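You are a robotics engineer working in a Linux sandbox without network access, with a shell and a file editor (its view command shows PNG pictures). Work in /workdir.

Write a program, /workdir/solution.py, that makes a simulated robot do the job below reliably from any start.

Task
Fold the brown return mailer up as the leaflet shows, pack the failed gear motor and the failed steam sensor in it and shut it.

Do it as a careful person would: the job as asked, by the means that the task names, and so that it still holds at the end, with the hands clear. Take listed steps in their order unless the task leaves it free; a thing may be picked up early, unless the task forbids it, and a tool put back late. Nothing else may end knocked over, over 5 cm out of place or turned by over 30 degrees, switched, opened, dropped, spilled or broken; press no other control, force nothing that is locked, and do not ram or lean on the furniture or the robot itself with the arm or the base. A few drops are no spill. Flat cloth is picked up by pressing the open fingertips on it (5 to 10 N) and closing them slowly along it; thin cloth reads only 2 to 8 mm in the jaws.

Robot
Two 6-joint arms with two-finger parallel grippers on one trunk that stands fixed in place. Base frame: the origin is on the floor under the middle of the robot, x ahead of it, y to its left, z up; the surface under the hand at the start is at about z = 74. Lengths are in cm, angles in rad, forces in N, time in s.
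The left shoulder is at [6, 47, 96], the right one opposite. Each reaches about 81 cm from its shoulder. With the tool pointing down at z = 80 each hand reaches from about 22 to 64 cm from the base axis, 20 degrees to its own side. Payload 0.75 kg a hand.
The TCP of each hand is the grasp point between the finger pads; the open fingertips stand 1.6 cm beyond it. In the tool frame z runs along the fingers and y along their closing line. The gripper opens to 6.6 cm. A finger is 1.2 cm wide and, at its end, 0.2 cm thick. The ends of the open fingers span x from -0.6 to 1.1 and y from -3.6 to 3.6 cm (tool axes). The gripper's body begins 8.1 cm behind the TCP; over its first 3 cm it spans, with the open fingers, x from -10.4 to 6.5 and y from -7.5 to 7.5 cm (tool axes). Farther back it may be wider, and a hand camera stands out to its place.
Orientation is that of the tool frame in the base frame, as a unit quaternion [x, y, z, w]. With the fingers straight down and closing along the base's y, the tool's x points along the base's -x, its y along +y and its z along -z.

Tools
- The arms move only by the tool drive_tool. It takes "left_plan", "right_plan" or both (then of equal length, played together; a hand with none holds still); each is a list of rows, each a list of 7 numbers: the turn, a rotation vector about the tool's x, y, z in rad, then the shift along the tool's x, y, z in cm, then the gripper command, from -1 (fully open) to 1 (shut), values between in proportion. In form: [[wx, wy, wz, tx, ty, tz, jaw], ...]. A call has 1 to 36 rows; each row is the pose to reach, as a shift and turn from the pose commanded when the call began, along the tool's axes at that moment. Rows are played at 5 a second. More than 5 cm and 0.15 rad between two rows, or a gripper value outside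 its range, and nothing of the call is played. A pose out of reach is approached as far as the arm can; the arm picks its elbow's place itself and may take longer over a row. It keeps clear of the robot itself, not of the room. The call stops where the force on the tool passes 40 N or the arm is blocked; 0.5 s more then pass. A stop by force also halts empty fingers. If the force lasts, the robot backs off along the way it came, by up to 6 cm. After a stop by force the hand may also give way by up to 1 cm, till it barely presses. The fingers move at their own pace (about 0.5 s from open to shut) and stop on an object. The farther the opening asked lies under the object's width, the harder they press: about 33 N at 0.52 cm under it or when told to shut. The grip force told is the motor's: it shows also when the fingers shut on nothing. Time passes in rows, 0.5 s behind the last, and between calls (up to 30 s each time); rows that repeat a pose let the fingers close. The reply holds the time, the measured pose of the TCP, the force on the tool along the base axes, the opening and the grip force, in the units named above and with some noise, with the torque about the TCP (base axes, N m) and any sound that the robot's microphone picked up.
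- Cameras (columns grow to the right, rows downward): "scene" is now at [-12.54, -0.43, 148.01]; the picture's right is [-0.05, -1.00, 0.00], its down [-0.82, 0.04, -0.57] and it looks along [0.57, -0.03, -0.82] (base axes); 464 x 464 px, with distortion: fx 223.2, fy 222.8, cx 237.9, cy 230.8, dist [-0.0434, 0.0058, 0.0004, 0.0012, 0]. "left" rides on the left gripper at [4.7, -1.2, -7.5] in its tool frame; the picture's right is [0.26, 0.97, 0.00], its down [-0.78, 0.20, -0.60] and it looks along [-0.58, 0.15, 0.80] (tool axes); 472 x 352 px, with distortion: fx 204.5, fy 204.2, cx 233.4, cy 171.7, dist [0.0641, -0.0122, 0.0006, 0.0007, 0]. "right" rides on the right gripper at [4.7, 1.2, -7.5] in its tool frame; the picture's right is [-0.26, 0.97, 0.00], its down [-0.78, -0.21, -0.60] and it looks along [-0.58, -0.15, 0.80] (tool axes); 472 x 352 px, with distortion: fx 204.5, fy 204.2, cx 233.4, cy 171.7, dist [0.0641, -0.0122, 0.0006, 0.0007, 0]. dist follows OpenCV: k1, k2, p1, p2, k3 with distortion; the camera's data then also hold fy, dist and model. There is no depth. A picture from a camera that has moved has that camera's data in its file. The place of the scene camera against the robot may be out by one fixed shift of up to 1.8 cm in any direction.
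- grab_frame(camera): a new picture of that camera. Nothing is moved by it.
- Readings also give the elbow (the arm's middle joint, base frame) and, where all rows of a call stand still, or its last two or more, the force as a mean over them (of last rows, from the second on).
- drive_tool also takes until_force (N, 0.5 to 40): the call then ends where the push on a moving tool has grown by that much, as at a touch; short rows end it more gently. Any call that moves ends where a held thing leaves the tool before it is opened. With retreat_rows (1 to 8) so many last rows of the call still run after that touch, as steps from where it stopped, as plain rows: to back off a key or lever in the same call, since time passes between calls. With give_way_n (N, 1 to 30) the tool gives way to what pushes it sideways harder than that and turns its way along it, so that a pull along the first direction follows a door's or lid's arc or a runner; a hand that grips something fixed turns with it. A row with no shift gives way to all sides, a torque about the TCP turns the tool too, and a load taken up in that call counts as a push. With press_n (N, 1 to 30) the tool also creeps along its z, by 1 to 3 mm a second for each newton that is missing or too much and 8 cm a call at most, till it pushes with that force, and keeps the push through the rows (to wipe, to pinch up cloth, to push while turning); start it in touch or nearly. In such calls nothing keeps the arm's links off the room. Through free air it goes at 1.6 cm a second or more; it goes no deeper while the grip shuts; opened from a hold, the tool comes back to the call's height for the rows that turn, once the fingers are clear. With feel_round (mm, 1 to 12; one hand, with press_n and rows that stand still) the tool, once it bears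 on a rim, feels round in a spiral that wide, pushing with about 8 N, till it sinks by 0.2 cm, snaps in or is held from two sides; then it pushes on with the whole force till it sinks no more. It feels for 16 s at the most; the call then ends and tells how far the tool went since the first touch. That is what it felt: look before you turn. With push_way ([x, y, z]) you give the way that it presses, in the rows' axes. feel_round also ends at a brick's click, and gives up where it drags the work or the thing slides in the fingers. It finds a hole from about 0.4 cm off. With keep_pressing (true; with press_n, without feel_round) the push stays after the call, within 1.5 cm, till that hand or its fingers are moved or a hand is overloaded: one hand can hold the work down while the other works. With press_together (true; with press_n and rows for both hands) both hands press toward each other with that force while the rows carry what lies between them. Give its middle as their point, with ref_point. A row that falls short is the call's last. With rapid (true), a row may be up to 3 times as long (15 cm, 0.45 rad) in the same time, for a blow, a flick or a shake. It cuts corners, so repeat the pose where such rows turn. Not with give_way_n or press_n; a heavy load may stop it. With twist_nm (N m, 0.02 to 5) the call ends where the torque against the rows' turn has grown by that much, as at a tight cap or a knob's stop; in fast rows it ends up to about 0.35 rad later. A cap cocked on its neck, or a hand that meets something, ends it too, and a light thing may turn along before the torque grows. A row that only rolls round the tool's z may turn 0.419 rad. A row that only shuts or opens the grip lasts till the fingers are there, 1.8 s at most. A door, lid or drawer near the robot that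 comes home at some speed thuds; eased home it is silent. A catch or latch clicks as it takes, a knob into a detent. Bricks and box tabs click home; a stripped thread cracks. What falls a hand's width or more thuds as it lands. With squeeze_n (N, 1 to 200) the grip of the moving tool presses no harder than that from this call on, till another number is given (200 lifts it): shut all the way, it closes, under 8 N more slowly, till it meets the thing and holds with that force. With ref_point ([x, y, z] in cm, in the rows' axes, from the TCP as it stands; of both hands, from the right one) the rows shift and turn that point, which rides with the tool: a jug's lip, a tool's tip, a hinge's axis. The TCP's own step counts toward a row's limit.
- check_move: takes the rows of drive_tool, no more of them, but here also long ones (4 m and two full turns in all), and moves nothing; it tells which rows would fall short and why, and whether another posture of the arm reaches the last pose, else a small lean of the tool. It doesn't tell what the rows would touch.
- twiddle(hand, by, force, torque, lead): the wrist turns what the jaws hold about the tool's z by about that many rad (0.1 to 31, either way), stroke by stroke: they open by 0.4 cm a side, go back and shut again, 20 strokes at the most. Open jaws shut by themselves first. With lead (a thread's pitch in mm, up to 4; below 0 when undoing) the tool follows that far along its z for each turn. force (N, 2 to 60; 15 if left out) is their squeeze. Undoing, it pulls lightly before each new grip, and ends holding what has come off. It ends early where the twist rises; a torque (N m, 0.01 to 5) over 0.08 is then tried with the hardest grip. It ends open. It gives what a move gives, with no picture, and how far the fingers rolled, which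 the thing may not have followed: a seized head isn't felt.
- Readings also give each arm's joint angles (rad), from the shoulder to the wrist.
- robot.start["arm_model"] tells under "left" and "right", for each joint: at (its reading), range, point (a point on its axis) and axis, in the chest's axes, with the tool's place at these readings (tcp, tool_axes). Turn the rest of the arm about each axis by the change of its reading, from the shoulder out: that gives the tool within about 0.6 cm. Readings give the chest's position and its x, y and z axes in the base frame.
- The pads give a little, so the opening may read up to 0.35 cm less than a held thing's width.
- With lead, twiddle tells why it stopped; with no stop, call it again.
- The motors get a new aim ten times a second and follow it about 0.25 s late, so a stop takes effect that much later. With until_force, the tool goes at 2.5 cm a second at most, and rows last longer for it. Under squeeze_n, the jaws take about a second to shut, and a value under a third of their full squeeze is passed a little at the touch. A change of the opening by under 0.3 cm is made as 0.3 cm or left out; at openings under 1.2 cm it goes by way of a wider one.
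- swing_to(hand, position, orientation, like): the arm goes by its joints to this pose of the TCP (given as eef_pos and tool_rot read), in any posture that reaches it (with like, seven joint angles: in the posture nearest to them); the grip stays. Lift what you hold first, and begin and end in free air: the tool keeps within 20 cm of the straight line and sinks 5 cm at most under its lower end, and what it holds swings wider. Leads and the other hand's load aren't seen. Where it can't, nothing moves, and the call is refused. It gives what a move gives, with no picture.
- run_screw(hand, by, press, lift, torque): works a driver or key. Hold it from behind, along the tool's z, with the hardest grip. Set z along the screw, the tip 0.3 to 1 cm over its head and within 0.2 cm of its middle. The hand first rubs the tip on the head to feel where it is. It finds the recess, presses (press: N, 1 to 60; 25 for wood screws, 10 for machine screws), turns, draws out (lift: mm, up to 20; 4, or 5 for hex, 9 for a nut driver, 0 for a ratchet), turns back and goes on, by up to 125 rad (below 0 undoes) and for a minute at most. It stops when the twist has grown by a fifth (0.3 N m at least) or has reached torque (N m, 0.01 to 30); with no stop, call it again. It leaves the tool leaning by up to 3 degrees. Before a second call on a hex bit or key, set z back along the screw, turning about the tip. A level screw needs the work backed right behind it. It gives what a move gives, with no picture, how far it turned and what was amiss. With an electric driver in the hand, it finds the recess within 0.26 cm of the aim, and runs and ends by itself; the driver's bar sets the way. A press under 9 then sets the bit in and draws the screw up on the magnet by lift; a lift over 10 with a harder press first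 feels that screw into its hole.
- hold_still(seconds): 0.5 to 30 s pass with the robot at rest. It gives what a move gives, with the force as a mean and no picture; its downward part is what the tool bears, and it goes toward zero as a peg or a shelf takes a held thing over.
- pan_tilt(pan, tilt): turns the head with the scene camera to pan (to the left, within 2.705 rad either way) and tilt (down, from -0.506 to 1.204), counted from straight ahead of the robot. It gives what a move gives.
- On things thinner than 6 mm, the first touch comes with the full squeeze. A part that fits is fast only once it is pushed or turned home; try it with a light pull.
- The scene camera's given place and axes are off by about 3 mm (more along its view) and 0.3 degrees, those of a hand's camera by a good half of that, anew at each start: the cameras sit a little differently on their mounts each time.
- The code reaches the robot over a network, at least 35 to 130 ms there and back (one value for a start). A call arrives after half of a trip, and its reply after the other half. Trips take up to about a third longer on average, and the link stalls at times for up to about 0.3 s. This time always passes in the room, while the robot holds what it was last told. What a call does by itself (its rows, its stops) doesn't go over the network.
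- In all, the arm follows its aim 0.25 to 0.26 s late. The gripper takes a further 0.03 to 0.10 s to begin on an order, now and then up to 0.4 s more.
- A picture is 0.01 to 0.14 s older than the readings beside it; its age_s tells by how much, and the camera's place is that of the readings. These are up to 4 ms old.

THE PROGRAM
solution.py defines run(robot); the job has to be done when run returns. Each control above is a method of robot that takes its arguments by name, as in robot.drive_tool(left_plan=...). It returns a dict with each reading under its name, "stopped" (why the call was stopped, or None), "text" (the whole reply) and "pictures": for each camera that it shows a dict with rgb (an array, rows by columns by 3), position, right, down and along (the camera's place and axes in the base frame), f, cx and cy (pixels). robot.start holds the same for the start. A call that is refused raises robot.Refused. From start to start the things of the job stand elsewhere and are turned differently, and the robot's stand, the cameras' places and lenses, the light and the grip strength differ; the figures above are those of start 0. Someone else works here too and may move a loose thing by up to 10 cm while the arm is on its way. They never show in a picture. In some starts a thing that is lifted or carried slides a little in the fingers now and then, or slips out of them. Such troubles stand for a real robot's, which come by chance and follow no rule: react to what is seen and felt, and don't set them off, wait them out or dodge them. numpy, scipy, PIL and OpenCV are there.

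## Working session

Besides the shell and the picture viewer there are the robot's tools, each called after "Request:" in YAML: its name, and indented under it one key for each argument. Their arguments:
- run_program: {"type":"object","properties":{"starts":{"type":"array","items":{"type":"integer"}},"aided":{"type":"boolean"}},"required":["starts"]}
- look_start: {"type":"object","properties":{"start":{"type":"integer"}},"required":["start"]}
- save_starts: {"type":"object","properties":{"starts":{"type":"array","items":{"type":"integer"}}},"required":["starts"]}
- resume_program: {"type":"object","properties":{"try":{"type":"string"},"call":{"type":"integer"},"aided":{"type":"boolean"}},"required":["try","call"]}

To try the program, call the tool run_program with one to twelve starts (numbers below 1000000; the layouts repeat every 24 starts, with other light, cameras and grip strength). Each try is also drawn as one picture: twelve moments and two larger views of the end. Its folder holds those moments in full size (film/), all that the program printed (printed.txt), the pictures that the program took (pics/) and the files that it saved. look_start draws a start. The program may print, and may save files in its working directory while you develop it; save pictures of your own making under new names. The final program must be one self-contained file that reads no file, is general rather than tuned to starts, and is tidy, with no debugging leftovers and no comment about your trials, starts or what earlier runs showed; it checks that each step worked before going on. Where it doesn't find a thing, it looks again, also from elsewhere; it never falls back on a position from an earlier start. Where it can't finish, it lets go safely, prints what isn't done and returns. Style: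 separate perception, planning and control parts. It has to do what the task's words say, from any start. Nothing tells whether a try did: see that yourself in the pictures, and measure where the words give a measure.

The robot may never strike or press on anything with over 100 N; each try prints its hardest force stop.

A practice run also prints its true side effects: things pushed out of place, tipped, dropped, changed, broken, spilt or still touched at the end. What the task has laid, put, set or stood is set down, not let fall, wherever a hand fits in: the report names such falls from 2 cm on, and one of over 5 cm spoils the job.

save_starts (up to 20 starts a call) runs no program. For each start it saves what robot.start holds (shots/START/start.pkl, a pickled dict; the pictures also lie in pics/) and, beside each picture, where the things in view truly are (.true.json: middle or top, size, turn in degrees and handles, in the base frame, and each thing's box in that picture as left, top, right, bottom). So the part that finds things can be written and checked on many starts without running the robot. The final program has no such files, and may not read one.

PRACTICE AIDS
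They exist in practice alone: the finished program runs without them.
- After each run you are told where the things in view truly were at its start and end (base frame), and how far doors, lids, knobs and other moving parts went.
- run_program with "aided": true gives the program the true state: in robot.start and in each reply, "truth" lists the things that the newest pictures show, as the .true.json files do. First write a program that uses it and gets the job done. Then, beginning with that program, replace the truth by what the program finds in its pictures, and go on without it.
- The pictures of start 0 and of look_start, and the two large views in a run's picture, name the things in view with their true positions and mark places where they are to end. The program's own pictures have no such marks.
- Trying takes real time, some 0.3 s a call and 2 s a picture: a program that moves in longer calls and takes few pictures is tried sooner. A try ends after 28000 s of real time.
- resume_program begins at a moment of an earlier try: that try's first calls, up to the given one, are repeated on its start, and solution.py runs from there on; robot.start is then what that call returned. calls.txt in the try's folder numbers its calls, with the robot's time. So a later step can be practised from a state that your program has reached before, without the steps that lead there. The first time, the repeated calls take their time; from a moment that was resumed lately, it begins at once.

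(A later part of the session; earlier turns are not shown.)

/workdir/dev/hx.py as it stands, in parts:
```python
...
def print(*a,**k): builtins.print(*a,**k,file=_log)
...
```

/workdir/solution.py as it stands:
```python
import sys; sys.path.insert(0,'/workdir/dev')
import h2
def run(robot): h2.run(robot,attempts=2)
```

```bash
cd /workdir; sed -n 1,290p src/f_job.py
```

```text
from e_ctl import *  #dev


# ---------------------------------------------------------------------------------------------------------------------
# The job
# ---------------------------------------------------------------------------------------------------------------------

def trials(**ranges):
    """Sets of crease angles to try, each with one crease varied."""
    return [{name: angle} for name, angles in ranges.items() for angle in angles]


class Bench:
    """What all steps share: the hands, the eyes, and the one hand that may be holding the mailer."""

    def __init__(self, robot):
        self.hands = Hands(robot)
        self.kins = {hand: self.hands[hand].kin for hand in SIDE}
        self.eyes = Eyes(self.hands)
        self.pinch = None
        self.rest = None
        self.load = None

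    @property
    def mailer(self):
        return self.eyes.mailer

    def free_hands(self):
        return [hand for hand in SIDE if not (self.pinch and self.pinch.hand == hand)]

    def look(self, cameras=None, **options):
        return self.eyes.look(self.free_hands() if cameras is None else cameras, **options)

    def park(self, *hands):
        self.hands.reach({hand: lookout(hand, self.mailer) for hand in hands or self.free_hands()}, 4, corrections=0)

    def require_card(self, hand, layers=1):
        width = self.hands[hand].width
        require(abs(width + 0.08 - layers * CARD) < 0.16, f"the {hand} jaws hold {width} cm instead of the card")

    def close_on(self, pinch, goal):
        self.hands.move({pinch.hand: [goal.opened(0)] * 2})
        self.require_card(pinch.hand)

    def take(self, pinch):
        """Gets hold of the mailer by a panel that stands up."""
        if self.pinch and (self.pinch.hand, self.pinch.panel) == (pinch.hand, pinch.panel):
            return
        self.release()
        goal = pinch.goal(self.look(), 3.5)
        self.hands.reach({pinch.hand: [goal.backed(12), goal.backed(7.5)]}, within=0.4)
        self.hands.reach({pinch.hand: goal}, step=2, within=0.2)
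        self.close_on(pinch, goal)
        self.pinch, self.rest = pinch, goal.opened(0)

    def carry(self, place, angles, bearing=12):
        """Takes the held mailer to a place, sets the held panel's angle, and bears down on it."""
        hand, here = self.pinch.hand, self.mailer
        there = here.placed(*place).folded(angles)
        if is_at(here, place, 1.2, 3):
            there = here.levelled().folded(angles)
        else:
            self.hands.move({hand: self.rest.shifted(0.6 * UP)})
            self.hands.move({hand: self.pinch.goal(there).shifted(0.6 * UP), OTHER[hand]: lookout(OTHER[hand], there)},
                            step=1.5)
        self.rest, self.eyes.mailer = self.pinch.goal(there), there
        self.hands.reach({hand: self.rest})
        self.bear(bearing)

    def bear(self, newtons):
        self.hands.move({self.pinch.hand: self.rest.pushing(newtons * DOWN)})
        self.require_card(self.pinch.hand, 2 if self.pinch is WING_PINCH else 1)

    def release(self):
        """Lets go of the mailer where it stands on the table."""
        if not self.pinch:
            return
        pinch, self.pinch = self.pinch, None
        if pinch is WING_PINCH:
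            self.hands.move({pinch.hand: self.rest})
            self.hands.move({pinch.hand: WING_SWEEP.leave(Stance(pinch.hand, self.mailer, "lid"))}, step=1.5)
            self.park(pinch.hand)
        else:
            self.hands.move({pinch.hand: self.rest})
            self.withdraw(pinch.hand, 3.0)

    def withdraw(self, hand, opening):
        """Opens the jaws, draws the hand back along its fingers, and takes it to its lookout."""
        arm = self.hands[hand]
        if arm.goal.force.any():
            self.work(hand, arm.goal.pushing(0 * UP))
        arm.rebase()
        loose = arm.goal.opened(opening)
        self.work(hand, [loose, loose], squeeze_n=200)
        back = loose.backed(8).shifted(UP)
        stance = Stance(hand, self.mailer.levelled())
        x, _, z = stance.local(back.tip)
        self.hands.move({hand: [back, back.shifted(stance.way(max(0, 17 - x), 0, max(0, 13 - z)))]})
        if arm.q[4] < 0:
            self.hands.swing(hand, lookout(hand, self.mailer))
        self.park(hand)


class Job(Bench):
    """The steps of the leaflet."""

    def survey(self):
        """Finds the blank and calibrates the arms and the cameras on it."""
        hands, eyes = self.hands, self.eyes
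        aside = {hand: hands[hand].pose() for hand in SIDE}
        hands.move({hand: replace(pose, p=vec(38, -30 * SIDE[hand], max(pose.p[2], TABLE + 22)))
                    for hand, pose in aside.items()}, step=4)
        eyes.find_blank()
        blank, views = self.mailer, [eyes.scene]
        centred = blank.placed(*np.clip(blank.origin[:2], (35, -8), (42, 8)), 0)
        for tip, pose in SURVEY:
            hands.move({hand: Stance(hand, centred)(tip, pose, FULL_OPENING) for hand in SIDE}, step=4)
            views += [eyes.view(hand) for hand in SIDE]
        self.park()
        eyes.find_blank()
        require(np.linalg.norm(self.mailer.origin - blank.origin) < 0.3
                and abs(self.mailer.heading - blank.heading) < 1, "the mailer was moved during the survey")
        eyes.calibrate(views + [eyes.scene])

    def lift_front_edge(self):
        """Clamps the front wall between a fingertip at its edge and one on the floor panel, and rocks it up."""
        hand, x = plan_edge_clamp(self.kins, self.mailer.levelled())
        hands, arm = self.hands, self.hands[hand]

        def pose(tilt, z=0.35, opening=FULL_OPENING):
            return edge_clamp(stance, x, tilt, z, opening)

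        def press(*path, **options):
            hands.press(hand, DOWN, 22, path=path, keep_pressing=True, **options)

        stance = Stance(hand, self.mailer.levelled())
        hands.move({hand: [pose(-2, 12), pose(-2, 4)]})
        stance = Stance(hand, self.eyes.sight(hand))
        for _ in range(3):
            hands.descend(hand, pose(-2, 0.55), (1.8, 0.8))
            if np.linalg.norm(stance.tip(arm, AFT)[1:] - (EDGE_CLAMP_Y, 0.5)) < 0.2:
                break
            hands.move({hand: pose(-2, 4)})
        press(*[pose(0)] * 7)
        for _ in range(3):
            uneven = 0.23 - stance.tip(arm, AFT)[2] + stance.tip(arm, FORE)[2]
            if abs(uneven) < 0.03:
                break
            press(pose(0), *[pose(-np.degrees(uneven / FULL_OPENING))] * 2)
        press(pose(0), *[pose(0).opened(EDGE_CLAMP_OPENING)] * 3, squeeze_n=12)
        press(*[pose(tilt, opening=arm.width).opened(EDGE_CLAMP_OPENING) for tilt in np.linspace(0, 34, 11)],
              squeeze_n=20)
        hands.move({hand: arm.goal.shifted(0.3 * UP)})
        loose = arm.goal.opened(FULL_OPENING)
        hands.move({hand: [loose.shifted(0.5 * UP), loose.shifted(3 * UP).backed(1)]}, step=1, squeeze_n=200)
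        self.park(hand)

    def scoop_front_wall(self):
        """With the floor panel held down, one finger slides under the front wall and up along it to a pinch."""
        hands, blank = self.hands, self.mailer.levelled()
        hand, aim = plan_scoop(self.kins, blank)
        other, pinch = OTHER[hand], first_pinch(hand)
        on_floor = partial(thumb, other, blank, aim)
        hands.move({hand: [scoop(pinch, blank, -11.4, z) for z in (12, 3.5)], other: on_floor(8, 9)})
        seen = self.eyes.sight(hand)
        stance = Stance(hand, seen)
        hands.reach({other: on_floor(z=1.65)}, within=0.3)
        hands.move({other: on_floor(z=0.9)}, step=0.3)
        hands.press(other, DOWN, 20, rows=6, keep_pressing=True)
        hands.descend(hand, scoop(pinch, seen, -11.2, 0.45), (1.6, 0.7))
        hands.press(hand, stance.way(*AFT), 3.5, rows=7)
        for _ in range(6):
            height = stance.tip(hands[hand], FORE)[2]
            if height > 3.9:
                break
            hands.press(hand, stance.way(*AFT), 3.5, shift=min(2.2, 4.9 - height) * UP)
        upright = blank.folded({"front": 85})
        narrowing = stance((pinch.x, -6.2, 4.2), (0, pinch.slope), 2.5, FORE).pushing(stance.way(*AFT))
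        hands.move({hand: [narrowing, pinch.goal(upright, 1.0), pinch.goal(upright)]}, step=0.5)
        hands.move({other: [hands[other].pose().shifted(UP), on_floor(9, 9), lookout(other, upright)]})
        self.require_card(hand)
        self.eyes.expect({"front": 85})
        self.pinch = pinch.as_taken(upright, hands[hand])
        self.rest = self.pinch.goal(upright)

    def overfold(self, shape, start, newtons):
        """Takes the held wall far over and keeps it there, so that it springs back to upright."""
        hand = self.pinch.hand
        self.hands.move({hand: [self.pinch.goal(shape(a)).pushing(newtons * DOWN) for a in arc(start, OVERFOLD)]})
        self.require_card(hand)
        self.hands.wait(15)
        self.hands.move({hand: [self.pinch.goal(shape(a)).pushing(newtons * (a - 85) / 60 * DOWN)
                                for a in arc(OVERFOLD, 85)]})
        self.rest, self.eyes.mailer = self.pinch.goal(shape(85)), shape(85)
        self.require_card(hand)

    def take_front_wall(self):
        """Gets hold of the raised front wall, unless a hand has it already."""
        if not self.pinch:
            self.take(replace(first_pinch(plan_scoop(self.kins, self.look().levelled())[0]), y=-9.3))

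    def fold_front_wall(self):
        unknown = trials(front=range(0, 100, 6))
        self.eyes.expect({"front": self.look(unknown=unknown).angles["front"]})
        if self.mailer.angles["front"] < 9:
            self.lift_front_edge()
            self.eyes.expect({"front": self.look(unknown=unknown).angles["front"]})
            require(self.mailer.angles["front"] >= 9, "the front wall's edge did not come up")
        if self.mailer.angles["front"] < 55:
            self.scoop_front_wall()
        self.take_front_wall()
        hand = self.pinch.hand
        self.carry(for_hand(hand, FRONT_WALL_PLACE), {"front": 82}, bearing=4)
        self.pinch = replace(self.pinch, x=self.pinch.as_taken(self.look(), self.hands[hand]).x)
        level = self.mailer.levelled()
        self.overfold(lambda angle: level.folded({"front": angle}), 82, 8)
        self.eyes.expect({"front": 85})

    def fold_back_wall(self):
        """One hand props the blank up, so that the other one gets at the back wall's ear and leads the wall round."""
        self.take_front_wall()
        hands, prop, start = self.hands, self.pinch, self.eyes.usual["back"]
        holder, hand = prop.hand, OTHER[prop.hand]
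        ear = Pinch(hand, hand + " back ear", 8.5, 8.5, 28)

        def shape(base, lift, angle, front=85):
            return propped(base, lift).folded({"front": front, "back": angle, ear.panel: ear_bend(angle)})

        lift, base = np.interp(start, (5, 40), (4.8, 0)), self.mailer.placed(*for_hand(holder, BACK_WALL_PLACE))
        hands.move({holder: self.rest.shifted(UP)})
        self.rest = prop.goal(shape(base, 0, start))
        hands.move({holder: prop.goal(shape(base, 1.5, start, 82)), hand: lookout(hand, base)}, step=1.5)
        hands.reach({holder: prop.goal(shape(base, lift, start, 74))}, within=0.2)
        self.require_card(holder)
        self.eyes.mailer = propped(base, lift)
        self.eyes.expect({"front": 74})
        seen = self.look(aloft=True)
        outward = Stance(hand, seen.levelled()).way(1, 0, 0)
        goal = ear.goal(seen.folded({ear.panel: ear_bend(start)}), 5.0)
        hands.swing(hand, goal.shifted(8 * outward + 7 * UP), flipped=True)
        hands.reach({hand: goal.shifted(4 * outward + 2 * UP).opened(FULL_OPENING).backed(3)}, within=0.4)
        seen = self.look(aloft=True)
        goal = ear.goal(seen.folded({ear.panel: ear_bend(start)}), 5.0)
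        hands.reach({hand: [goal.shifted(6.5 * outward + 1.5 * UP), goal.shifted(6.5 * outward + 0.3 * UP), goal]},
                    step=1.5, within=0.2)
        self.close_on(ear, goal)

        base, prop, raised = seen.levelled(), prop.as_taken(seen, hands[holder]), max(start, 45)
        shapes = [shape(base, lift * left, np.interp(share, (0, 1), (start, raised)), 80)
                  for left, share in ((0.62, 1 / 3), (0.25, 2 / 3), (0, 1))]
        hands.move({hand: map(ear.goal, shapes), holder: map(prop.goal, shapes)}, step=0.7)
        self.require_card(hand)
        raised = max(raised, 60)
        self.rest, self.eyes.mailer = prop.goal(shapes[-1]), shape(base, 0, raised)
        hands.move({hand: ear.goal(self.mailer).pushing(2 * DOWN)})
        self.release()
        self.pinch, self.rest = ear, ear.goal(self.mailer)
        self.overfold(lambda angle: shape(base, 0, angle), raised, 4)
        self.eyes.expect({"front": 85, "back": 85})
        self.release()
        self.check_walls()

    def check_walls(self):
        seen = self.look(unknown=trials(back=range(0, 100, 8)))
        self.eyes.expect({wall: seen.angles[wall] for wall in ("front", "back")})
        require(seen.angles["back"] > 76, "the back wall does not stay up")

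    def sweep(self, hand, sweep):
        stance = Stance(hand, self.look(), sweep.panel)
        self.hands.reach({hand: sweep.approach(stance)}, within=0.25)
        self.hands.move({hand: sweep.stroke(stance) + sweep.squeeze(stance)}, step=0.7)
        self.require_card(hand, 2)
        return stance

    def fold_ear(self, hand, wall):
        self.take((front_pinch if wall == "front" else lid_pinch)(OTHER[hand]))
        self.carry(for_hand(hand, FRONT_EAR_PLACE) if wall == "front" else BOX_PLACE, {wall: 84})
        stance = self.sweep(hand, EAR_SWEEPS[wall])
        self.hands.move({hand: EAR_SWEEPS[wall].leave(stance)}, step=1.2)
        self.eyes.expect({f"{hand} {wall} ear": 88})
        self.park(hand)

    def raise_side_wall(self, hand):
        """The mailer is lifted so that the shut fingers get under its side; they then push the side upright."""
        hands, holder, stance = self.hands, self.pinch.hand, Stance(hand, self.mailer.levelled())
        hands.move({hand: scraper(stance, 23, 12, 46)})
        hands.move({hand: scraper(stance, 23, 6, 46), holder: self.rest.shifted(3.5 * UP)})
        hands.reach({hand: scraper(stance, 22, 1.4, 46), holder: self.rest.shifted(3.5 * UP)}, within=0.25)
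        self.require_card(holder)
        hands.move({hand: scraper(stance, 19, 1.3, 46)}, step=0.5)
```

```bash
cd /workdir; sed -n 290,540p src/f_job.py; cat dev/h2.py; cat dev/lg dev/xs
```

```text
        hands.move({hand: scraper(stance, 19, 1.3, 46)}, step=0.5)
        hands.move({hand: scraper(stance, 18.3, 2.6, 42), holder: self.rest}, step=0.5)
        self.bear(10)
        hands.move({hand: [scraper(stance, *point) for point in ((17.2, 4.5), (14.8, 7.2), (11.8, 8.8), (8.5, 9.2))]},
                   step=1)
        outer = hand + " outer"
        require(self.look([], unknown=[{outer: angle} for angle in (0, 40, 85)]).angles[outer] > 65,
                f"the {hand} side wall did not come up")

    def work(self, hand, path, **options):
        """A move of jaws that are not meant to keep hold of anything; it goes on if something slides out of them."""
        for _ in range(3):
            try:
                return self.hands.move({hand: path}, **options)
            except Stopped as stop:
                require("left the tool" in str(stop), str(stop))
                self.bear(10)
        raise Trouble("the side wall keeps sliding out of the fingers")

    def seat_tab(self, hand, stance):
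        """Squeezes the doubled wall and draws it down until its tab clicks into the floor."""
        shut, clicks = span(stance, (7.55, 3), (8.45, 3), 19).opened(0), self.hands.clicks
        along = shut.R[:, 2]
        for squeeze in (24, 200, 200):
            self.work(hand, [shut] * 3, squeeze_n=squeeze)
            for depth in (0.5, 1.0, 1.4):
                if self.hands.clicks == clicks and self.hands[hand].width < 1.2:
                    self.work(hand, shut.shifted(depth * along).pushing(20 * along), step=0.15)
            if self.hands.clicks > clicks:
                return
            self.work(hand, [self.hands[hand].goal.opened(1.8).pushing(0 * UP)] * 2 + [shut.opened(1.8)])

    def roll_side_wall(self, hand):
        creases = [f"{hand} {name}" for name in ("outer", "top", "inner")]
        states = [dict(zip(creases, angles)) for angles in ((0, 0, 0), (20, 0, 0), (40, 5, 5), (50, 30, 10),
                                                            (55, 55, 50), (90, 80, 99))]
        self.take(lid_pinch(OTHER[hand]))
        self.carry(BOX_PLACE, {"back": 85})
        seen = self.look(unknown=states)
        self.eyes.expect({name: seen.angles[name] for name in creases})
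        if seen.angles[creases[1]] + seen.angles[creases[2]] < 60:
            self.raise_side_wall(hand)
        else:
            stance = Stance(hand, seen.levelled())
            self.hands.move({hand: [span(stance, (17, 12), (21, 7)), span(stance, (11.5, 9.5), (15.5, 4.4))]})
        stance = Stance(hand, self.mailer.levelled())
        for goal in rolling_path(stance):
            self.work(hand, goal, step=0.5)
        self.seat_tab(hand, stance)
        self.eyes.expect(states[-1])
        self.withdraw(hand, 2.2)
        seen = self.look(unknown=states)
        self.eyes.expect({name: seen.angles[name] for name in creases})
        require(seen.angles[creases[0]] > 80, f"the {hand} side wall is not locked")
        self.eyes.expect({**states[-1], f"{hand} front ear": 90, f"{hand} back ear": 90})

    def set_for_packing(self):
        self.eyes.expect({"front": 89, "back": 89})
        self.take(lid_pinch(RIGHT))
        self.carry(BOX_PLACE, {"back": 89}, bearing=0)
        self.release()

    def locate(self, part):
        """The middle and heading of a part on the table; the hands go looking if the head does not see it."""
        def sighting(camera):
            return find_part(self.eyes.view(camera), part, vec(44, 0), 55)

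        found, usual = sighting("scene"), LEFT if part.place < 0 else RIGHT
        for hand in (usual, OTHER[usual]):
            if not found:
                for pose in search_poses(hand):
                    self.hands.move({hand: pose}, step=4)
                    found = sighting(hand) or sighting("scene")
                    if found:
                        break
                self.park(hand)
        require(found, f"the {part.name} is not to be seen")
        return found

    def pick(self, grasp, frame):
        """Takes a part from the table and lifts it a little."""
        hands, hand, part = self.hands, grasp.hand, grasp.part
        hands.swing(hand, grasp.goal(frame, 15, opening=FULL_OPENING))
        for height in (10, 4.5, 4.5, 4.5):
            hands.reach({hand: grasp.goal(frame, height, opening=FULL_OPENING)}, within=0.3)
            found = find_part(self.eyes.view(hand), part, frame.origin, 14)
            require(found, f"the {part.name} is no longer where it was")
            before, turned = frame, wrapped(found[1] - frame.heading, 180) * part.oblong
            frame = table_frame(found[0], frame.heading + turned)
            if height < 5 and np.linalg.norm(frame.origin - before.origin) < 0.7 and abs(turned) < 10:
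                break
        hands.reach({hand: [grasp.goal(frame, z, opening=FULL_OPENING) for z in (3, 0.55)]}, step=1.5)
        hands.move({hand: [grasp.goal(frame, 0.55)] * 2})
        self.load = grasp
        self.require_load()
        hands.move({hand: grasp.goal(frame, 1.8)})

    def require_load(self):
        part = self.load.part
        require(abs(self.hands[self.load.hand].width + 0.13 - part.width) < 0.5, f"the {part.name} is not in the jaws")

    def set_down(self, goal, clearance):
        """Lowers the load to a goal, lets go of it and rises clear."""
        hands, hand = self.hands, self.load.hand
        hands.reach({hand: goal.shifted(1.2 * UP)}, step=1.5)
        hands.move({hand: goal}, step=0.4)
        self.require_load()
        loose, self.load = goal.opened(self.load.part.width + 0.7), None
        hands.move({hand: [loose] * 2})
        hands.move({hand: loose.shifted(clearance * UP)})

    def put_aside(self, target):
        """Sets the load down on the table beside the work."""
        hand = self.load.hand
        here, goal = self.hands[hand].goal, self.load.goal(target, 0.55)
        height = TABLE + 10 if abs(here.p[1]) < 16 else here.p[2]
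        self.hands.move({hand: [pose.shifted((height - pose.p[2]) * UP) for pose in (here, goal)]}, step=2)
        self.set_down(goal, 12)
        self.hands.swing(hand, lookout(hand, self.mailer))

    def make_room(self, part):
        middle, heading = self.locate(part)
        if in_the_way(middle):
            grasp, frame, target = plan_grasp(self.kins, part, middle, heading, places_aside(nearer_hand(middle)),
                                              pitches=(90, 76, 108))
            self.pick(grasp, frame)
            self.put_aside(target)

    def pack(self, part):
        grasp, frame, _ = plan_grasp(self.kins, part, *self.locate(part), [self.mailer.levelled()], pitches=[76])
        self.pick(grasp, frame)
        hands, hand, place = self.hands, grasp.hand, part.place * SIDE[grasp.hand]

        def pose(x, z, opening=0.0):
            return grasp.goal(self.mailer.levelled(), z, x, opening)

        hands.move({hand: pose(18, 2.2)}, step=2)
        self.look([OTHER[hand]])
        self.require_load()
        hands.reach({hand: [pose(15, 8.2), pose(place, 8.2)]}, step=2, within=0.2)
        self.require_load()
        self.set_down(pose(place, 0.8), 9)
        hands.move({hand: pose(place, 10, FULL_OPENING)})
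        packed = lies_in_box(self.eyes.view(hand), self.mailer, part)
        hands.move({hand: pose(22, 14, FULL_OPENING)})
        hands.swing(hand, lookout(hand, self.mailer))
        require(packed, f"the {part.name} is not to be seen in the box")

    def hold_by_wing(self):
        """Folds the right wing and keeps it squeezed against the lid."""
        if self.pinch is WING_PINCH:
            return
        if self.eyes.usual["left wing"] == 0:
            self.take(lid_pinch(LEFT))
            self.carry(BOX_PLACE, {"back": 89}, bearing=8)
        stance = self.sweep(RIGHT, WING_SWEEP)
        self.eyes.expect({"right wing": 172})
        rest = WING_SWEEP.squeeze(stance)[-1]
        self.hands.move({RIGHT: rest.pushing(8 * DOWN)})
        self.release()
        self.pinch, self.rest = WING_PINCH, rest

    def fold_wings(self):
        self.hold_by_wing()
        stance = self.sweep(LEFT, WING_SWEEP)
        self.hands.wait(2)
        self.hands.move({LEFT: WING_SWEEP.leave(stance)}, step=1.5)
        self.eyes.expect({"left wing": 92})
        self.park(LEFT)

    def shut_lid(self):
        """Folds the tuck flap, and keeps it folded while the lid comes down until the flap is behind the front wall."""
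        hands, hand = self.hands, LEFT
        self.hold_by_wing()
        box = self.look().levelled()
        stance = Stance(hand, box)
        behind = flap_push(hand, box, 0, 2.0)
        hands.reach({hand: [behind.shifted(stance.way(10, 1, 6)), behind.shifted(stance.way(0, 1, 4)), behind]},
                    within=0.3)
        angles = np.linspace(10, 120, 12)
        hands.move({hand: [flap_push(hand, box, angle, np.interp(angle, (0, 40), (0.7, 0.2)))
                           .pushing((1.5 + angle / 25) * stance.way(0, -cosd(angle), -sind(angle))) for angle in angles],
                    RIGHT: [self.rest.pushing(stance.way(0, np.interp(angle, (0, 20, 60, 100, 120), (0, 3, 4, 0, -2)), -8))
                            for angle in angles]}, step=0.7)
        hands.move({hand: [straddle(hand, box, 3, 122)] * 2, RIGHT: self.rest.pushing(4 * DOWN)}, step=0.5)
        self.eyes.expect({"flap": 118})
        self.release()
        self.eyes.expect({"right wing": 105})
        box = self.look([RIGHT], unknown=trials(lid=[4])).levelled()
        stance = Stance(hand, box)
        for lid, flap in ((15, 122), (30, 122), (45, 122), (57, 120), (65, 116), (72, 110)):
            self.work(hand, straddle(hand, box, lid, flap).pushing(4 * DOWN), step=0.5)
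        _, y, z = stance.tip(hands[hand], AFT)
        hands[hand].rebase()
        hands.move({hand: stance((0, y, z), (0, 74, 0, 20), FULL_OPENING, AFT)}, step=0.5)
        hands.move({hand: stance((0, y, 5.7), (0, 74, 0, 5), FULL_OPENING, AFT)}, step=0.2)
        hands.move({hand: stance((0, y, 10), (0, 74, 0, 5), FULL_OPENING, AFT)}, step=0.7)
        self.park()
        self.eyes.expect({"lid": 90, "flap": 90, "right wing": 100})
        seen = self.look(unknown=trials(lid=range(30, 95, 6)))
        require(seen.angles["lid"] > 86, "the lid does not stay shut")

    def recover(self):
        """Brings both hands back to their lookouts after a failed attempt."""
        if self.load and abs(self.hands[self.load.hand].width - self.load.part.width) < 1:
            self.put_aside(places_aside(self.load.hand)[0])
        self.load = None
        for hand in self.free_hands():
            self.withdraw(hand, min(max(self.hands[hand].width + 1, 3), FULL_OPENING))
        self.release()

    def steps(self):
        return [("find the mailer", self.survey),
                *[(f"move the {part.name} out of the way", partial(self.make_room, part)) for part in PARTS],
                ("fold the front wall up", self.fold_front_wall),
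                ("fold the back wall up", self.fold_back_wall),
                *[(f"fold the {hand} {wall} ear in", partial(self.fold_ear, hand, wall))
                  for wall in ("front", "back") for hand in (LEFT, RIGHT)],
                *[(f"roll the {hand} side wall in", partial(self.roll_side_wall, hand)) for hand in (RIGHT, LEFT)],
                ("set the box straight", self.set_for_packing),
                *[(f"pack the {part.name}", partial(self.pack, part)) for part in PARTS],
                ("fold the wings", self.fold_wings),
                ("shut the lid", self.shut_lid)]

    def attempt(self, name, step):
        for _ in range(ATTEMPTS):
            try:
                step()
                return True
            except Trouble as trouble:
                print(f"Could not {name}: {trouble}.")
            try:
                self.recover()
            except Trouble as trouble:
                print(f"Could not draw back: {trouble}.")
        return False


def run(robot):
    job = Job(robot)
    steps = job.steps()
    while steps and job.attempt(*steps[0]):
        steps.pop(0)
    print("Not done: " + "; ".join(name for name, _ in steps) + "." if steps else "The mailer is packed and shut.")
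"""dev harness round the real program: logs against truth, saves looks and snapshots"""
import sys,os,pickle,copy,builtins,traceback,time
sys.path.insert(0,'/workdir/src')
from f_job import *
import f_job,c_see,e_ctl
np.set_printoptions(precision=2,suppress=True,linewidth=250)
_log=open('log.txt','a',buffering=1) if '/runs/' in os.getcwd() else None
def log(*a): builtins.print(*a,file=_log)
def both(*a): builtins.print(*a);log('##',*a)
f_job.print=both
NAMES={'front':'front wall','back':'back wall','lid':'lid','flap':'tuck flap'};AB={'front':'F','back':'B','lid':'L','flap':'T'}
for h in SIDE:
    for k,v,a in(('front ear','front ear','fe'),('back ear','back ear','be'),('wing','lid wing','w'),('outer','outer wall','o'),('top','wall top','t'),('inner','inner wall','i')):NAMES[f'{h} {k}']=f'{h} {v}';AB[f'{h} {k}']=h[0]+a
MN='brown return mailer'
class G: th={};fresh={};n=0;depth=0;last=None;job=None;views=[];shown={};off=vec(0,0,0)
def where(skip=0):
    f=sys._getframe();o=[]
    while f:
        if f.f_code.co_filename.endswith('f_job.py') and f.f_code.co_name not in('work','attempt','run','press','<lambda>','look','sighting'):o.append(f'{f.f_code.co_name}:{f.f_lineno}')
        f=f.f_back
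    return '<'.join(o[:2])
def tangles(): return {k:G.th[f'{MN} {v}']['now'] for k,v in NAMES.items() if f'{MN} {v}' in G.th}
def tbox():
    m=G.th.get(MN);return m and table_frame(vec(*m['centre'])+G.off,m['yaw']+90)
def state():
    m=G.th.get(MN)
    if not m:return ''
    o='';b=f"box{m['centre']} {m['yaw']+90:.0f} t{m['tilt']}"
    if b!=G.shown.get('box'):o+=b;G.shown['box']=b
    for k,a in tangles().items():
        if abs(a-G.shown.get(k,0))>=2:o+=f' {AB[k]}={a:.0f}';G.shown[k]=a
    for p in PARTS:
        t=G.th.get('failed '+p.name)
        if t:
            b=f" {p.name.split()[1]}{t['centre']} {t['yaw']:.0f} t{t['tilt']}"
            if b!=G.shown.get(p.name):o+=b;G.shown[p.name]=b
    return o
class Proxy:
    def __init__(s,r):s.r=r;s.Refused=r.Refused;s.start=r.start;s.note(r.start)
    def note(s,r):
        G.fresh={}
        for t in r.get('truth') or []:G.fresh[t['name']]=G.th[t['name']]=t
        if 'left_force' in r:G.last=r
    def __getattr__(s,tool):
        def f(**k):
            G.n+=1;r=getattr(s.r,tool)(**k);s.note(r)
            ex=[l for l in r['text'].split('\n') if l and not l.startswith(('time','left_','right_','chest','head pan','left joints','right joints','taken','stops so far'))]
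            if ex:log('  !!',G.n,where(),ex)
            return r
        return f
def wrap(name):
    orig=getattr(Hands,name)
    def f(s,*a,**k):
        G.depth+=1
        try:return orig(s,*a,**k)
        finally:
            G.depth-=1
            if not G.depth:
                hs=list(a[0]) if name in('move','reach') else [a[0]] if name!='wait' else []
                o=f'[{G.n}] {G.last["time"]:.0f}s {name} {where()}';B=tbox() or G.job.mailer.levelled()
                for h in hs:
                    S=Stance(h,B);A=s[h];F=S.mirror*(S.axes.T@G.last[h+'_force'])
                    o+=f' | {h[0]} {S.tip(A).round(1)} e{(S.mirror*(S.axes.T@(A.pose().p-A.goal.p))).round(1)} F{F.round().astype(int)} w{A.width}'
                log(' '.join((o+' | '+state()).split()).replace('[ ','['))
    setattr(Hands,name,f)
for n in('move','reach','press','swing','wait'):wrap(n)
_vi=View.__init__
def vi(s,camera,picture,arms,errors):
    _vi(s,camera,picture,arms,errors);s.raw=(G.n,camera,picture,copy.deepcopy(arms),copy.deepcopy(errors));G.views.append(s.raw)
View.__init__=vi
def dump(kind,**k):
    pickle.dump(dict(views=G.views,th=copy.deepcopy(G.th),off=G.off,at=where(),**k),open(f'{kind}_{G.n:03d}.pkl','wb'));G.views=[]
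def versus(m):
    B=tbox()
    if not B:return f'{m.origin} {m.heading:.0f} '+' '.join(f'{AB[k]}={a:.0f}' for k,a in m.angles.items() if abs(a)>3)
    T=tangles();return f'd{(m.origin-B.origin-(0,0,G.th[MN]["centre"][2]-74.15)).round(2)} {wrapped(m.heading-B.heading):.1f} '+' '.join(f'{AB[k]}={m.angles[k]:.0f}/{a:.0f}' for k,a in T.items() if abs(m.angles[k]-a)>3.5)
AG=[];_fit=c_see.fit
def fit2(*a,**k):r=_fit(*a,**k);AG.append(round(float(r[1]),2));return r
c_see.fit=fit2
_look=Eyes.look
def look(s,cameras,*a,**k):
    G.views=[];AG.clear();inp=dict(mailer=s.mailer,usual=dict(s.usual),errors=copy.deepcopy(s.errors),cameras=cameras,a=a,k=k);t=time.process_time();ok=False
    try:r=_look(s,cameras,*a,**k);ok=True;return r
    finally:log(f'[{G.n}] LOOK {where()} {"".join(c[0] for c in cameras)} {time.process_time()-t:.1f}s ag{AG} '+(versus(s.mailer) if ok else 'FAILED'),state());dump('look',out=s.mailer,**inp)
Eyes.look=look
_cal=Eyes.calibrate
def cal(s,views):
    AG.clear();m=s.mailer;G.views=[v.raw for v in views];dump('cal',mailer=m);_cal(s,views)
    if MN in G.th:G.off=(s.mailer.origin-G.th[MN]['centre'])*(1,1,0)
    log('CAL',AG,'off',G.off,versus(s.mailer),'scene',s.errors['scene'][:3],*[np.degrees(s.errors[h][:6]) for h in SIDE])
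Eyes.calibrate=cal
_fp=c_see.find_part
def fp(view,part,near,reach):
    r=_fp(view,part,near,reach);t=G.th.get('failed '+part.name)
    log(f'[{G.n}] PART {part.name} {view.camera}',r and (f"d{(r[0]-t['centre']-G.off)[:2]} {wrapped(r[1]-t['yaw'],180):.0f}" if t else r));G.views=[view.raw];dump('part',part=part,near=near,reach=reach);return r
f_job.find_part=fp
_lb=c_see.lies_in_box
def lb(view,mailer,part):
    r=_lb(view,mailer,part);log(f'[{G.n}] INBOX',r);G.views=[view.raw];dump('inbox',part=part,mailer=mailer);return r
f_job.lies_in_box=lb
def snapshot(job,i):
    r,sc=job.hands.robot,job.eyes.scene;job.hands.robot=job.eyes.scene=None
    pickle.dump((job,i,G.n,G.th,G.off),open(f'snap_{i:02d}.pkl','wb'));job.hands.robot,job.eyes.scene=r,sc
def run(robot,resume=None,stop=None,attempts=None,then=None):
    P=Proxy(robot);first=0
    if attempts:f_job.ATTEMPTS=attempts
    if resume:
        import glob;d,i=resume;job,first,G.n,G.th,G.off=pickle.load(open(glob.glob(f'/workdir/runs/{d}*/snap_{i:02d}.pkl')[0],'rb'));job.hands.robot=P;G.job=job
        for k,v in Job(Proxy0()).__dict__.items():job.__dict__.setdefault(k,v)
        if job.pinch==WING_PINCH:job.pinch=WING_PINCH
        job.hands.wait(0.5)
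    else:job=G.job=Job(P)
    try:
        for i,(name,step) in list(enumerate(job.steps()))[first:stop]:
            snapshot(job,i);log(f'=== {i} {name} (resume call {G.n}) t={G.last["time"]:.0f}')
            if not job.attempt(name,step):both('Not done from',name);break
        else:
            snapshot(job,stop or 99);both(f'ALL DONE (resume call {G.n}) t={G.last["time"]:.0f}')
        if then:then(job)
        job.eyes.view('scene');G.shown={};log('END',state())
    except Exception:both(traceback.format_exc())
class Proxy0:
    start=pickle.load(open('/workdir/shots/0/start.pkl','rb'))
def logged(name):
    o=getattr(f_job,name)
    def f(*a,**k):
        t=time.process_time();r=o(*a,**k);log(f'PLAN {name} {time.process_time()-t:.1f}s',[x if not isinstance(x,(Mailer,Grasp)) else round(x.heading) if isinstance(x,Mailer) else x.pitch for x in r]);return r
    setattr(f_job,name,f)
for n in('plan_edge_clamp','plan_scoop','plan_grasp'):logged(n)
_sight=Eyes.sight
def sight(s,hand,*a,**k):
    G.views=[];AG.clear();inp=dict(mailer=s.mailer,usual=dict(s.usual),errors=copy.deepcopy(s.errors));r=None
    try:r=_sight(s,hand,*a,**k);return r
    finally:log(f'[{G.n}] SIGHT {where()} {hand[0]} ag{AG} '+(versus(r)+f' tilt{np.degrees(r.axes[:2,2]).round(1)}' if r else 'FAILED'),state());dump('sight',out=r,**inp)
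Eyes.sight=sight
#!/bin/bash
# lg RUN [grep pattern]
for d in $(ls -d /workdir/runs/$1 /workdir/runs/$1_start* 2>/dev/null); do echo "--- $d"; grep -E "${2:-.}" $d/log.txt | cut -c1-${W:-220}; done
#!/bin/bash
# xs RUN STEP THEN
cat > /workdir/solution.py <<Y
import sys; sys.path.insert(0,'/workdir/dev')
import h2,x
def run(robot): h2.run(robot,resume=('$1',$2),stop=$2,then=$3)
Y
grep "=== $2 " /workdir/runs/$1/log.txt
```

```bash
cd /workdir; cat > dev/build <<'E'
#!/usr/bin/env python3
import glob,sys
parts=[]
for f in sorted(glob.glob('/workdir/src/[a-f]_*.py')):
    t=''.join(l for l in open(f) if not l.rstrip().endswith('#dev'))
    parts.append(t.strip('\n'))
out='\n\n\n'.join(parts)+'\n'
open(sys.argv[1] if len(sys.argv)>1 else '/workdir/solution.py','w').write(out)
compile(out,'solution.py','exec')
print(len(out.split('\n')),'lines; long:',[i+1 for i,l in enumerate(out.split('\n')) if len(l)>120])
E
chmod +x dev/build; dev/build tmp/built.py; dev/lg 080_start2 | sed -n '/=== 3/,/=== 4/p'
```

```text
1666 lines; long: [1603, 1604]
=== 3 fold the front wall up (resume call 61) t=64
[64] LOOK fold_front_wall:204 lr 0.2s ag[0.94, 0.94] d[-0.03  0.    0.13] -0.0  
PLAN plan_edge_clamp 0.2s ['right', 5.5]
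[65] 67s move lift_front_edge:137<fold_front_wall:206 | r [5.5 -7.8 4. ] e[0. -0.1 0.1] F[-1 0 1] w6.59 |
[66] SIGHT lift_front_edge:138<fold_front_wall:206 r ag[0.85] d[-0.13  0.01 -0.05] 0.0  tilt[ 0.1 -0. ] 
[67] 68s reach lift_front_edge:140<fold_front_wall:206 | r [5.6 -7.8 2.2] e[0. -0. 0.] F[0 -1 2] w6.59 |
[68] 69s reach lift_front_edge:140<fold_front_wall:206 | r [5.5 -7.9 1.1] e[-0. -0.1 -0. ] F[-2 -1 2] w6.59 |
[69] 70s reach lift_front_edge:140<fold_front_wall:206 | r [5.6 -7.8 0.4] e[-0. 0. 0.1] F[-1 -1 2] w6.59 |
[70] 71s press lift_front_edge:144<fold_front_wall:206 | r [5.4 -7.8 -0.1] e[0. 0. 0.] F[13 -2 27] w6.59 |
[71] 73s press lift_front_edge:150<fold_front_wall:206 | r [5.5 -7.7 -0.1] e[0. 0. 0.] F[11 1 22] w6.22 | box[39.9, -1.9, 74.2] -31 t0
[72] 75s press lift_front_edge:151<fold_front_wall:206 | r [5.3 -7.1 1.7] e[0. 0. 0.] F[22 -1 29] w6.03 | box[39.9, -1.9, 74.1] -31 t0 F=36
[73] 76s move lift_front_edge:153<fold_front_wall:206 | r [5.6 -7.1 1.7] e[0.3 -0. -0.3] F[-8 2 -5] w5.82 | F=12
[74] 78s move lift_front_edge:155<fold_front_wall:206 | r [5.9 -6.8 5.3] e[0.5 -0.2 -0.5] F[0 0 -4] w6.59 | box[39.9, -1.9, 74.2] -31 t0
[75] 80s reach park:35<lift_front_edge:156 | r [18.2 0. 18.2] e[0.1 0.2 0.2] F[-6 0 0] w6.59 |
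[78] LOOK fold_front_wall:207 lr 0.2s ag[0.91, 0.92] d[-0.06  0.02  0.03] -0.3  
PLAN plan_scoop 0.5s ['left', -25]
[79] 84s move scoop_front_wall:164<fold_front_wall:210 | l [2.6 -8.1 3.6] e[-0.3 0.1 -0.1] F[0 2 2] w6.59 | r [8. 2.2 9.3] e[-0. -0. 0.3] F[4 -2 1] w0.0 |
[80] SIGHT scoop_front_wall:165<fold_front_wall:210 l ag[0.85] d[-0.04  0.04 -0.25] -0.1  tilt[ 0.1 -0.2] 
[81] 85s reach scoop_front_wall:167<fold_front_wall:210 | r [3. 2.6 1.7] e[-0.1 0.3 0. ] F[5 -1 3] w0.0 |
[82] 86s move scoop_front_wall:168<fold_front_wall:210 | r [2.9 2.5 0.9] e[-0.1 0.2 0. ] F[4 -1 3] w0.0 |
[83] 88s press scoop_front_wall:169<fold_front_wall:210 | r [2.3 2.6 0.5] e[0. 0. 0.] F[15 -2 24] w0.0 | box[39.9, -1.9, 74.1] -31 t0
[84] 89s reach scoop_front_wall:170<fold_front_wall:210 | l [2.8 -7.9 2.2] e[-0. 0.1 0.1] F[2 -8 2] w6.59 |
[85] 90s reach scoop_front_wall:170<fold_front_wall:210 | l [2.8 -7.9 1.2] e[0. 0. 0.] F[0 1 2] w6.59 | box[39.9, -1.8, 74.1] -31 t0
[86] 91s reach scoop_front_wall:170<fold_front_wall:210 | l [2.9 -7.8 0.5] e[0.1 0.1 -0. ] F[0 2 3] w6.59 |
[87] 93s press scoop_front_wall:171<fold_front_wall:210 | l [2.7 -7.5 0.2] e[-0. 0. 0.] F[3 -11 7] w6.59 |
[88] 95s press scoop_front_wall:176<fold_front_wall:210 | l [2.6 -7. 1.4] e[-0. 0. 0.] F[3 -9 0] w6.59 | box[40.0, -1.8, 74.1] -31 t0 F=20
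[89] 97s press scoop_front_wall:176<fold_front_wall:210 | l [2.6 -6.2 3. ] e[-0. 0. 0.] F[3 -8 -3] w6.59 | box[40.0, -1.8, 74.2] -31 t0 F=38
[90] 99s press scoop_front_wall:176<fold_front_wall:210 | l [2.3 -3.8 6.3] e[-0. 0. 0.] F[2 -9 0] w6.59 | box[40.0, -1.8, 74.1] -32 t0 F=25
[91] 102s move scoop_front_wall:179<fold_front_wall:210 | l [2.7 -5.4 3.6] e[0.1 -0.1 -0.4] F[-4 10 -4] w0.0 |
[92] 105s move scoop_front_wall:180<fold_front_wall:210 | r [18.5 0.1 18.5] e[0.3 0. 0.5] F[-5 1 -2] w6.59 | box[40.0, -1.8, 74.2] -32 t0
## Could not fold the front wall up: the left jaws hold 0.0 cm instead of the card.
[93] 106s move withdraw:94<recover:498 | l [2.7 -5.4 3.5] e[0. 0. -0.] F[-2 6 -4] w3.01 |
[94] 108s move withdraw:98<recover:498 | l [16.7 -6.3 13.1] e[-0.1 -0.1 0.1] F[0 9 -1] w3.01 |
[95] 109s reach park:35<withdraw:101 | l [17.9 -0.3 18.2] e[0.1 0. 0.2] F[-1 -12 -1] w6.59 |
[96] 110s move withdraw:94<recover:498 | r [18.7 0.1 18.5] e[0. -0. -0.] F[-1 1 -2] w6.59 |
[97] 112s move withdraw:98<recover:498 | r [22.2 -0. 26.7] e[-0.1 -0.2 0. ] F[0 0 -4] w6.59 |
[98] 113s reach park:35<withdraw:101 | r [18.3 0.3 17.8] e[0.1 0.2 -0.2] F[0 -1 4] w6.59 |
[101] LOOK fold_front_wall:204 lr 0.2s ag[0.95, 0.94] d[-0.07  0.01 -0.  ] 0.6  
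PLAN plan_scoop 0.3s ['left', -25]
[102] 116s move scoop_front_wall:164<fold_front_wall:210 | l [2.8 -8.1 4. ] e[0.1 0.1 0.2] F[-1 2 3] w6.59 | r [8. 2.3 8.7] e[-0. -0.1 -0.3] F[4 -2 1] w0.0 |
[103] SIGHT scoop_front_wall:165<fold_front_wall:210 l ag[0.86] d[-0.   -0.02 -0.24] 0.8  tilt[ 0.1 -0.1] 
[104] 117s reach scoop_front_wall:167<fold_front_wall:210 | r [3. 2.5 1.7] e[-0. 0.1 0. ] F[4 -1 4] w0.0 |
[105] 118s move scoop_front_wall:168<fold_front_wall:210 | r [2.9 2.5 1. ] e[-0.1 0.2 0.1] F[5 -1 4] w0.0 |
[106] 120s press scoop_front_wall:169<fold_front_wall:210 | r [2.2 2.6 0.5] e[0. 0. 0.] F[12 -1 22] w0.0 | box[40.0, -1.8, 74.1] -32 t0
[107] 121s reach scoop_front_wall:170<fold_front_wall:210 | l [2.6 -7.9 2.2] e[-0. 0. 0.1] F[3 -7 2] w6.59 |
[108] 122s reach scoop_front_wall:170<fold_front_wall:210 | l [2.7 -7.9 1.3] e[0. 0.1 0.1] F[-1 1 2] w6.59 |
[109] 123s reach scoop_front_wall:170<fold_front_wall:210 | l [2.8 -8.1 0.4] e[0.1 -0.2 -0.1] F[3 -4 3] w6.59 |
[110] 125s press scoop_front_wall:171<fold_front_wall:210 | l [2.6 -6.6 0.2] e[-0. 0. 0.] F[3 -11 4] w6.59 |
[111] 127s press scoop_front_wall:176<fold_front_wall:210 | l [2.4 -5.2 2.1] e[-0. 0. 0.] F[4 -12 1] w6.59 | box[40.0, -1.7, 74.1] -32 t0 F=48
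[112] 129s press scoop_front_wall:176<fold_front_wall:210 | l [2.1 -4.4 4. ] e[-0. 0. 0.] F[3 -10 -2] w6.59 | box[40.1, -1.7, 74.2] -32 t0 F=61
[113] 131s move scoop_front_wall:179<fold_front_wall:210 | l [2.4 -5.4 3.9] e[-0.2 -0. -0. ] F[-4 9 0] w0.26 | box[40.1, -1.7, 74.1] -32 t0 F=84
[114] 134s move scoop_front_wall:180<fold_front_wall:210 | r [18.6 -0.5 18.5] e[0.4 -0.3 0.5] F[-6 2 -1] w6.59 | box[40.4, -1.8, 74.3] -32 t2 F=81
[115] 134s move carry:63<fold_front_wall:213 | l [2.4 -5.4 5. ] e[0. 0.1 0.2] F[-1 0 -5] w0.26 | box[40.3, -1.7, 74.8] -32 t5 F=77 B=3
[116] 137s move carry:64<fold_front_wall:213 | l [2.6 -5.7 5.2] e[-0.3 0.5 0.4] F[-8 1 -3] w0.26 | r [17.6 -0.9 18.2] e[-0.1 -0.5 0.2] F[2 -6 -1] w6.59 | box[34.7, 2.9, 75.0] 19 t7 F=73
[118] 138s reach carry:67<fold_front_wall:213 | l [2.5 -5.7 4.2] e[0.1 0.1 -0. ] F[4 0 3] w0.26 | box[34.2, 3.3, 74.4] 19 t2 F=77
[119] 139s move bear:71<carry:68 | l [2.5 -5.8 3.8] e[0.3 -0.1 -0.4] F[4 0 3] w0.27 | box[34.0, 3.4, 74.1] 19 t0 F=79 B=0
[121] LOOK fold_front_wall:214 r 0.1s ag[0.85] d[-0.13  0.03  0.05] 0.1  
[122] 143s move overfold:189<fold_front_wall:216 | l [2.4 -2. 2.6] e[0.1 -0.3 -0. ] F[5 -3 16] w0.27 | box[33.9, 3.5, 74.1] 18 t0 F=140 lfe=-5 rfe=-5
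[123] 159s wait overfold:191<fold_front_wall:216 | F=144 lfe=-18 rfe=-18
[124] 163s move overfold:192<fold_front_wall:216 | l [2.4 -5.3 3.9] e[0.1 -0.3 -0.4] F[-9 1 -3] w0.26 | box[33.6, 3.4, 74.2] 19 t0 F=86 lfe=-6 rfe=-6
=== 4 fold the back wall up (resume call 124) t=163
```

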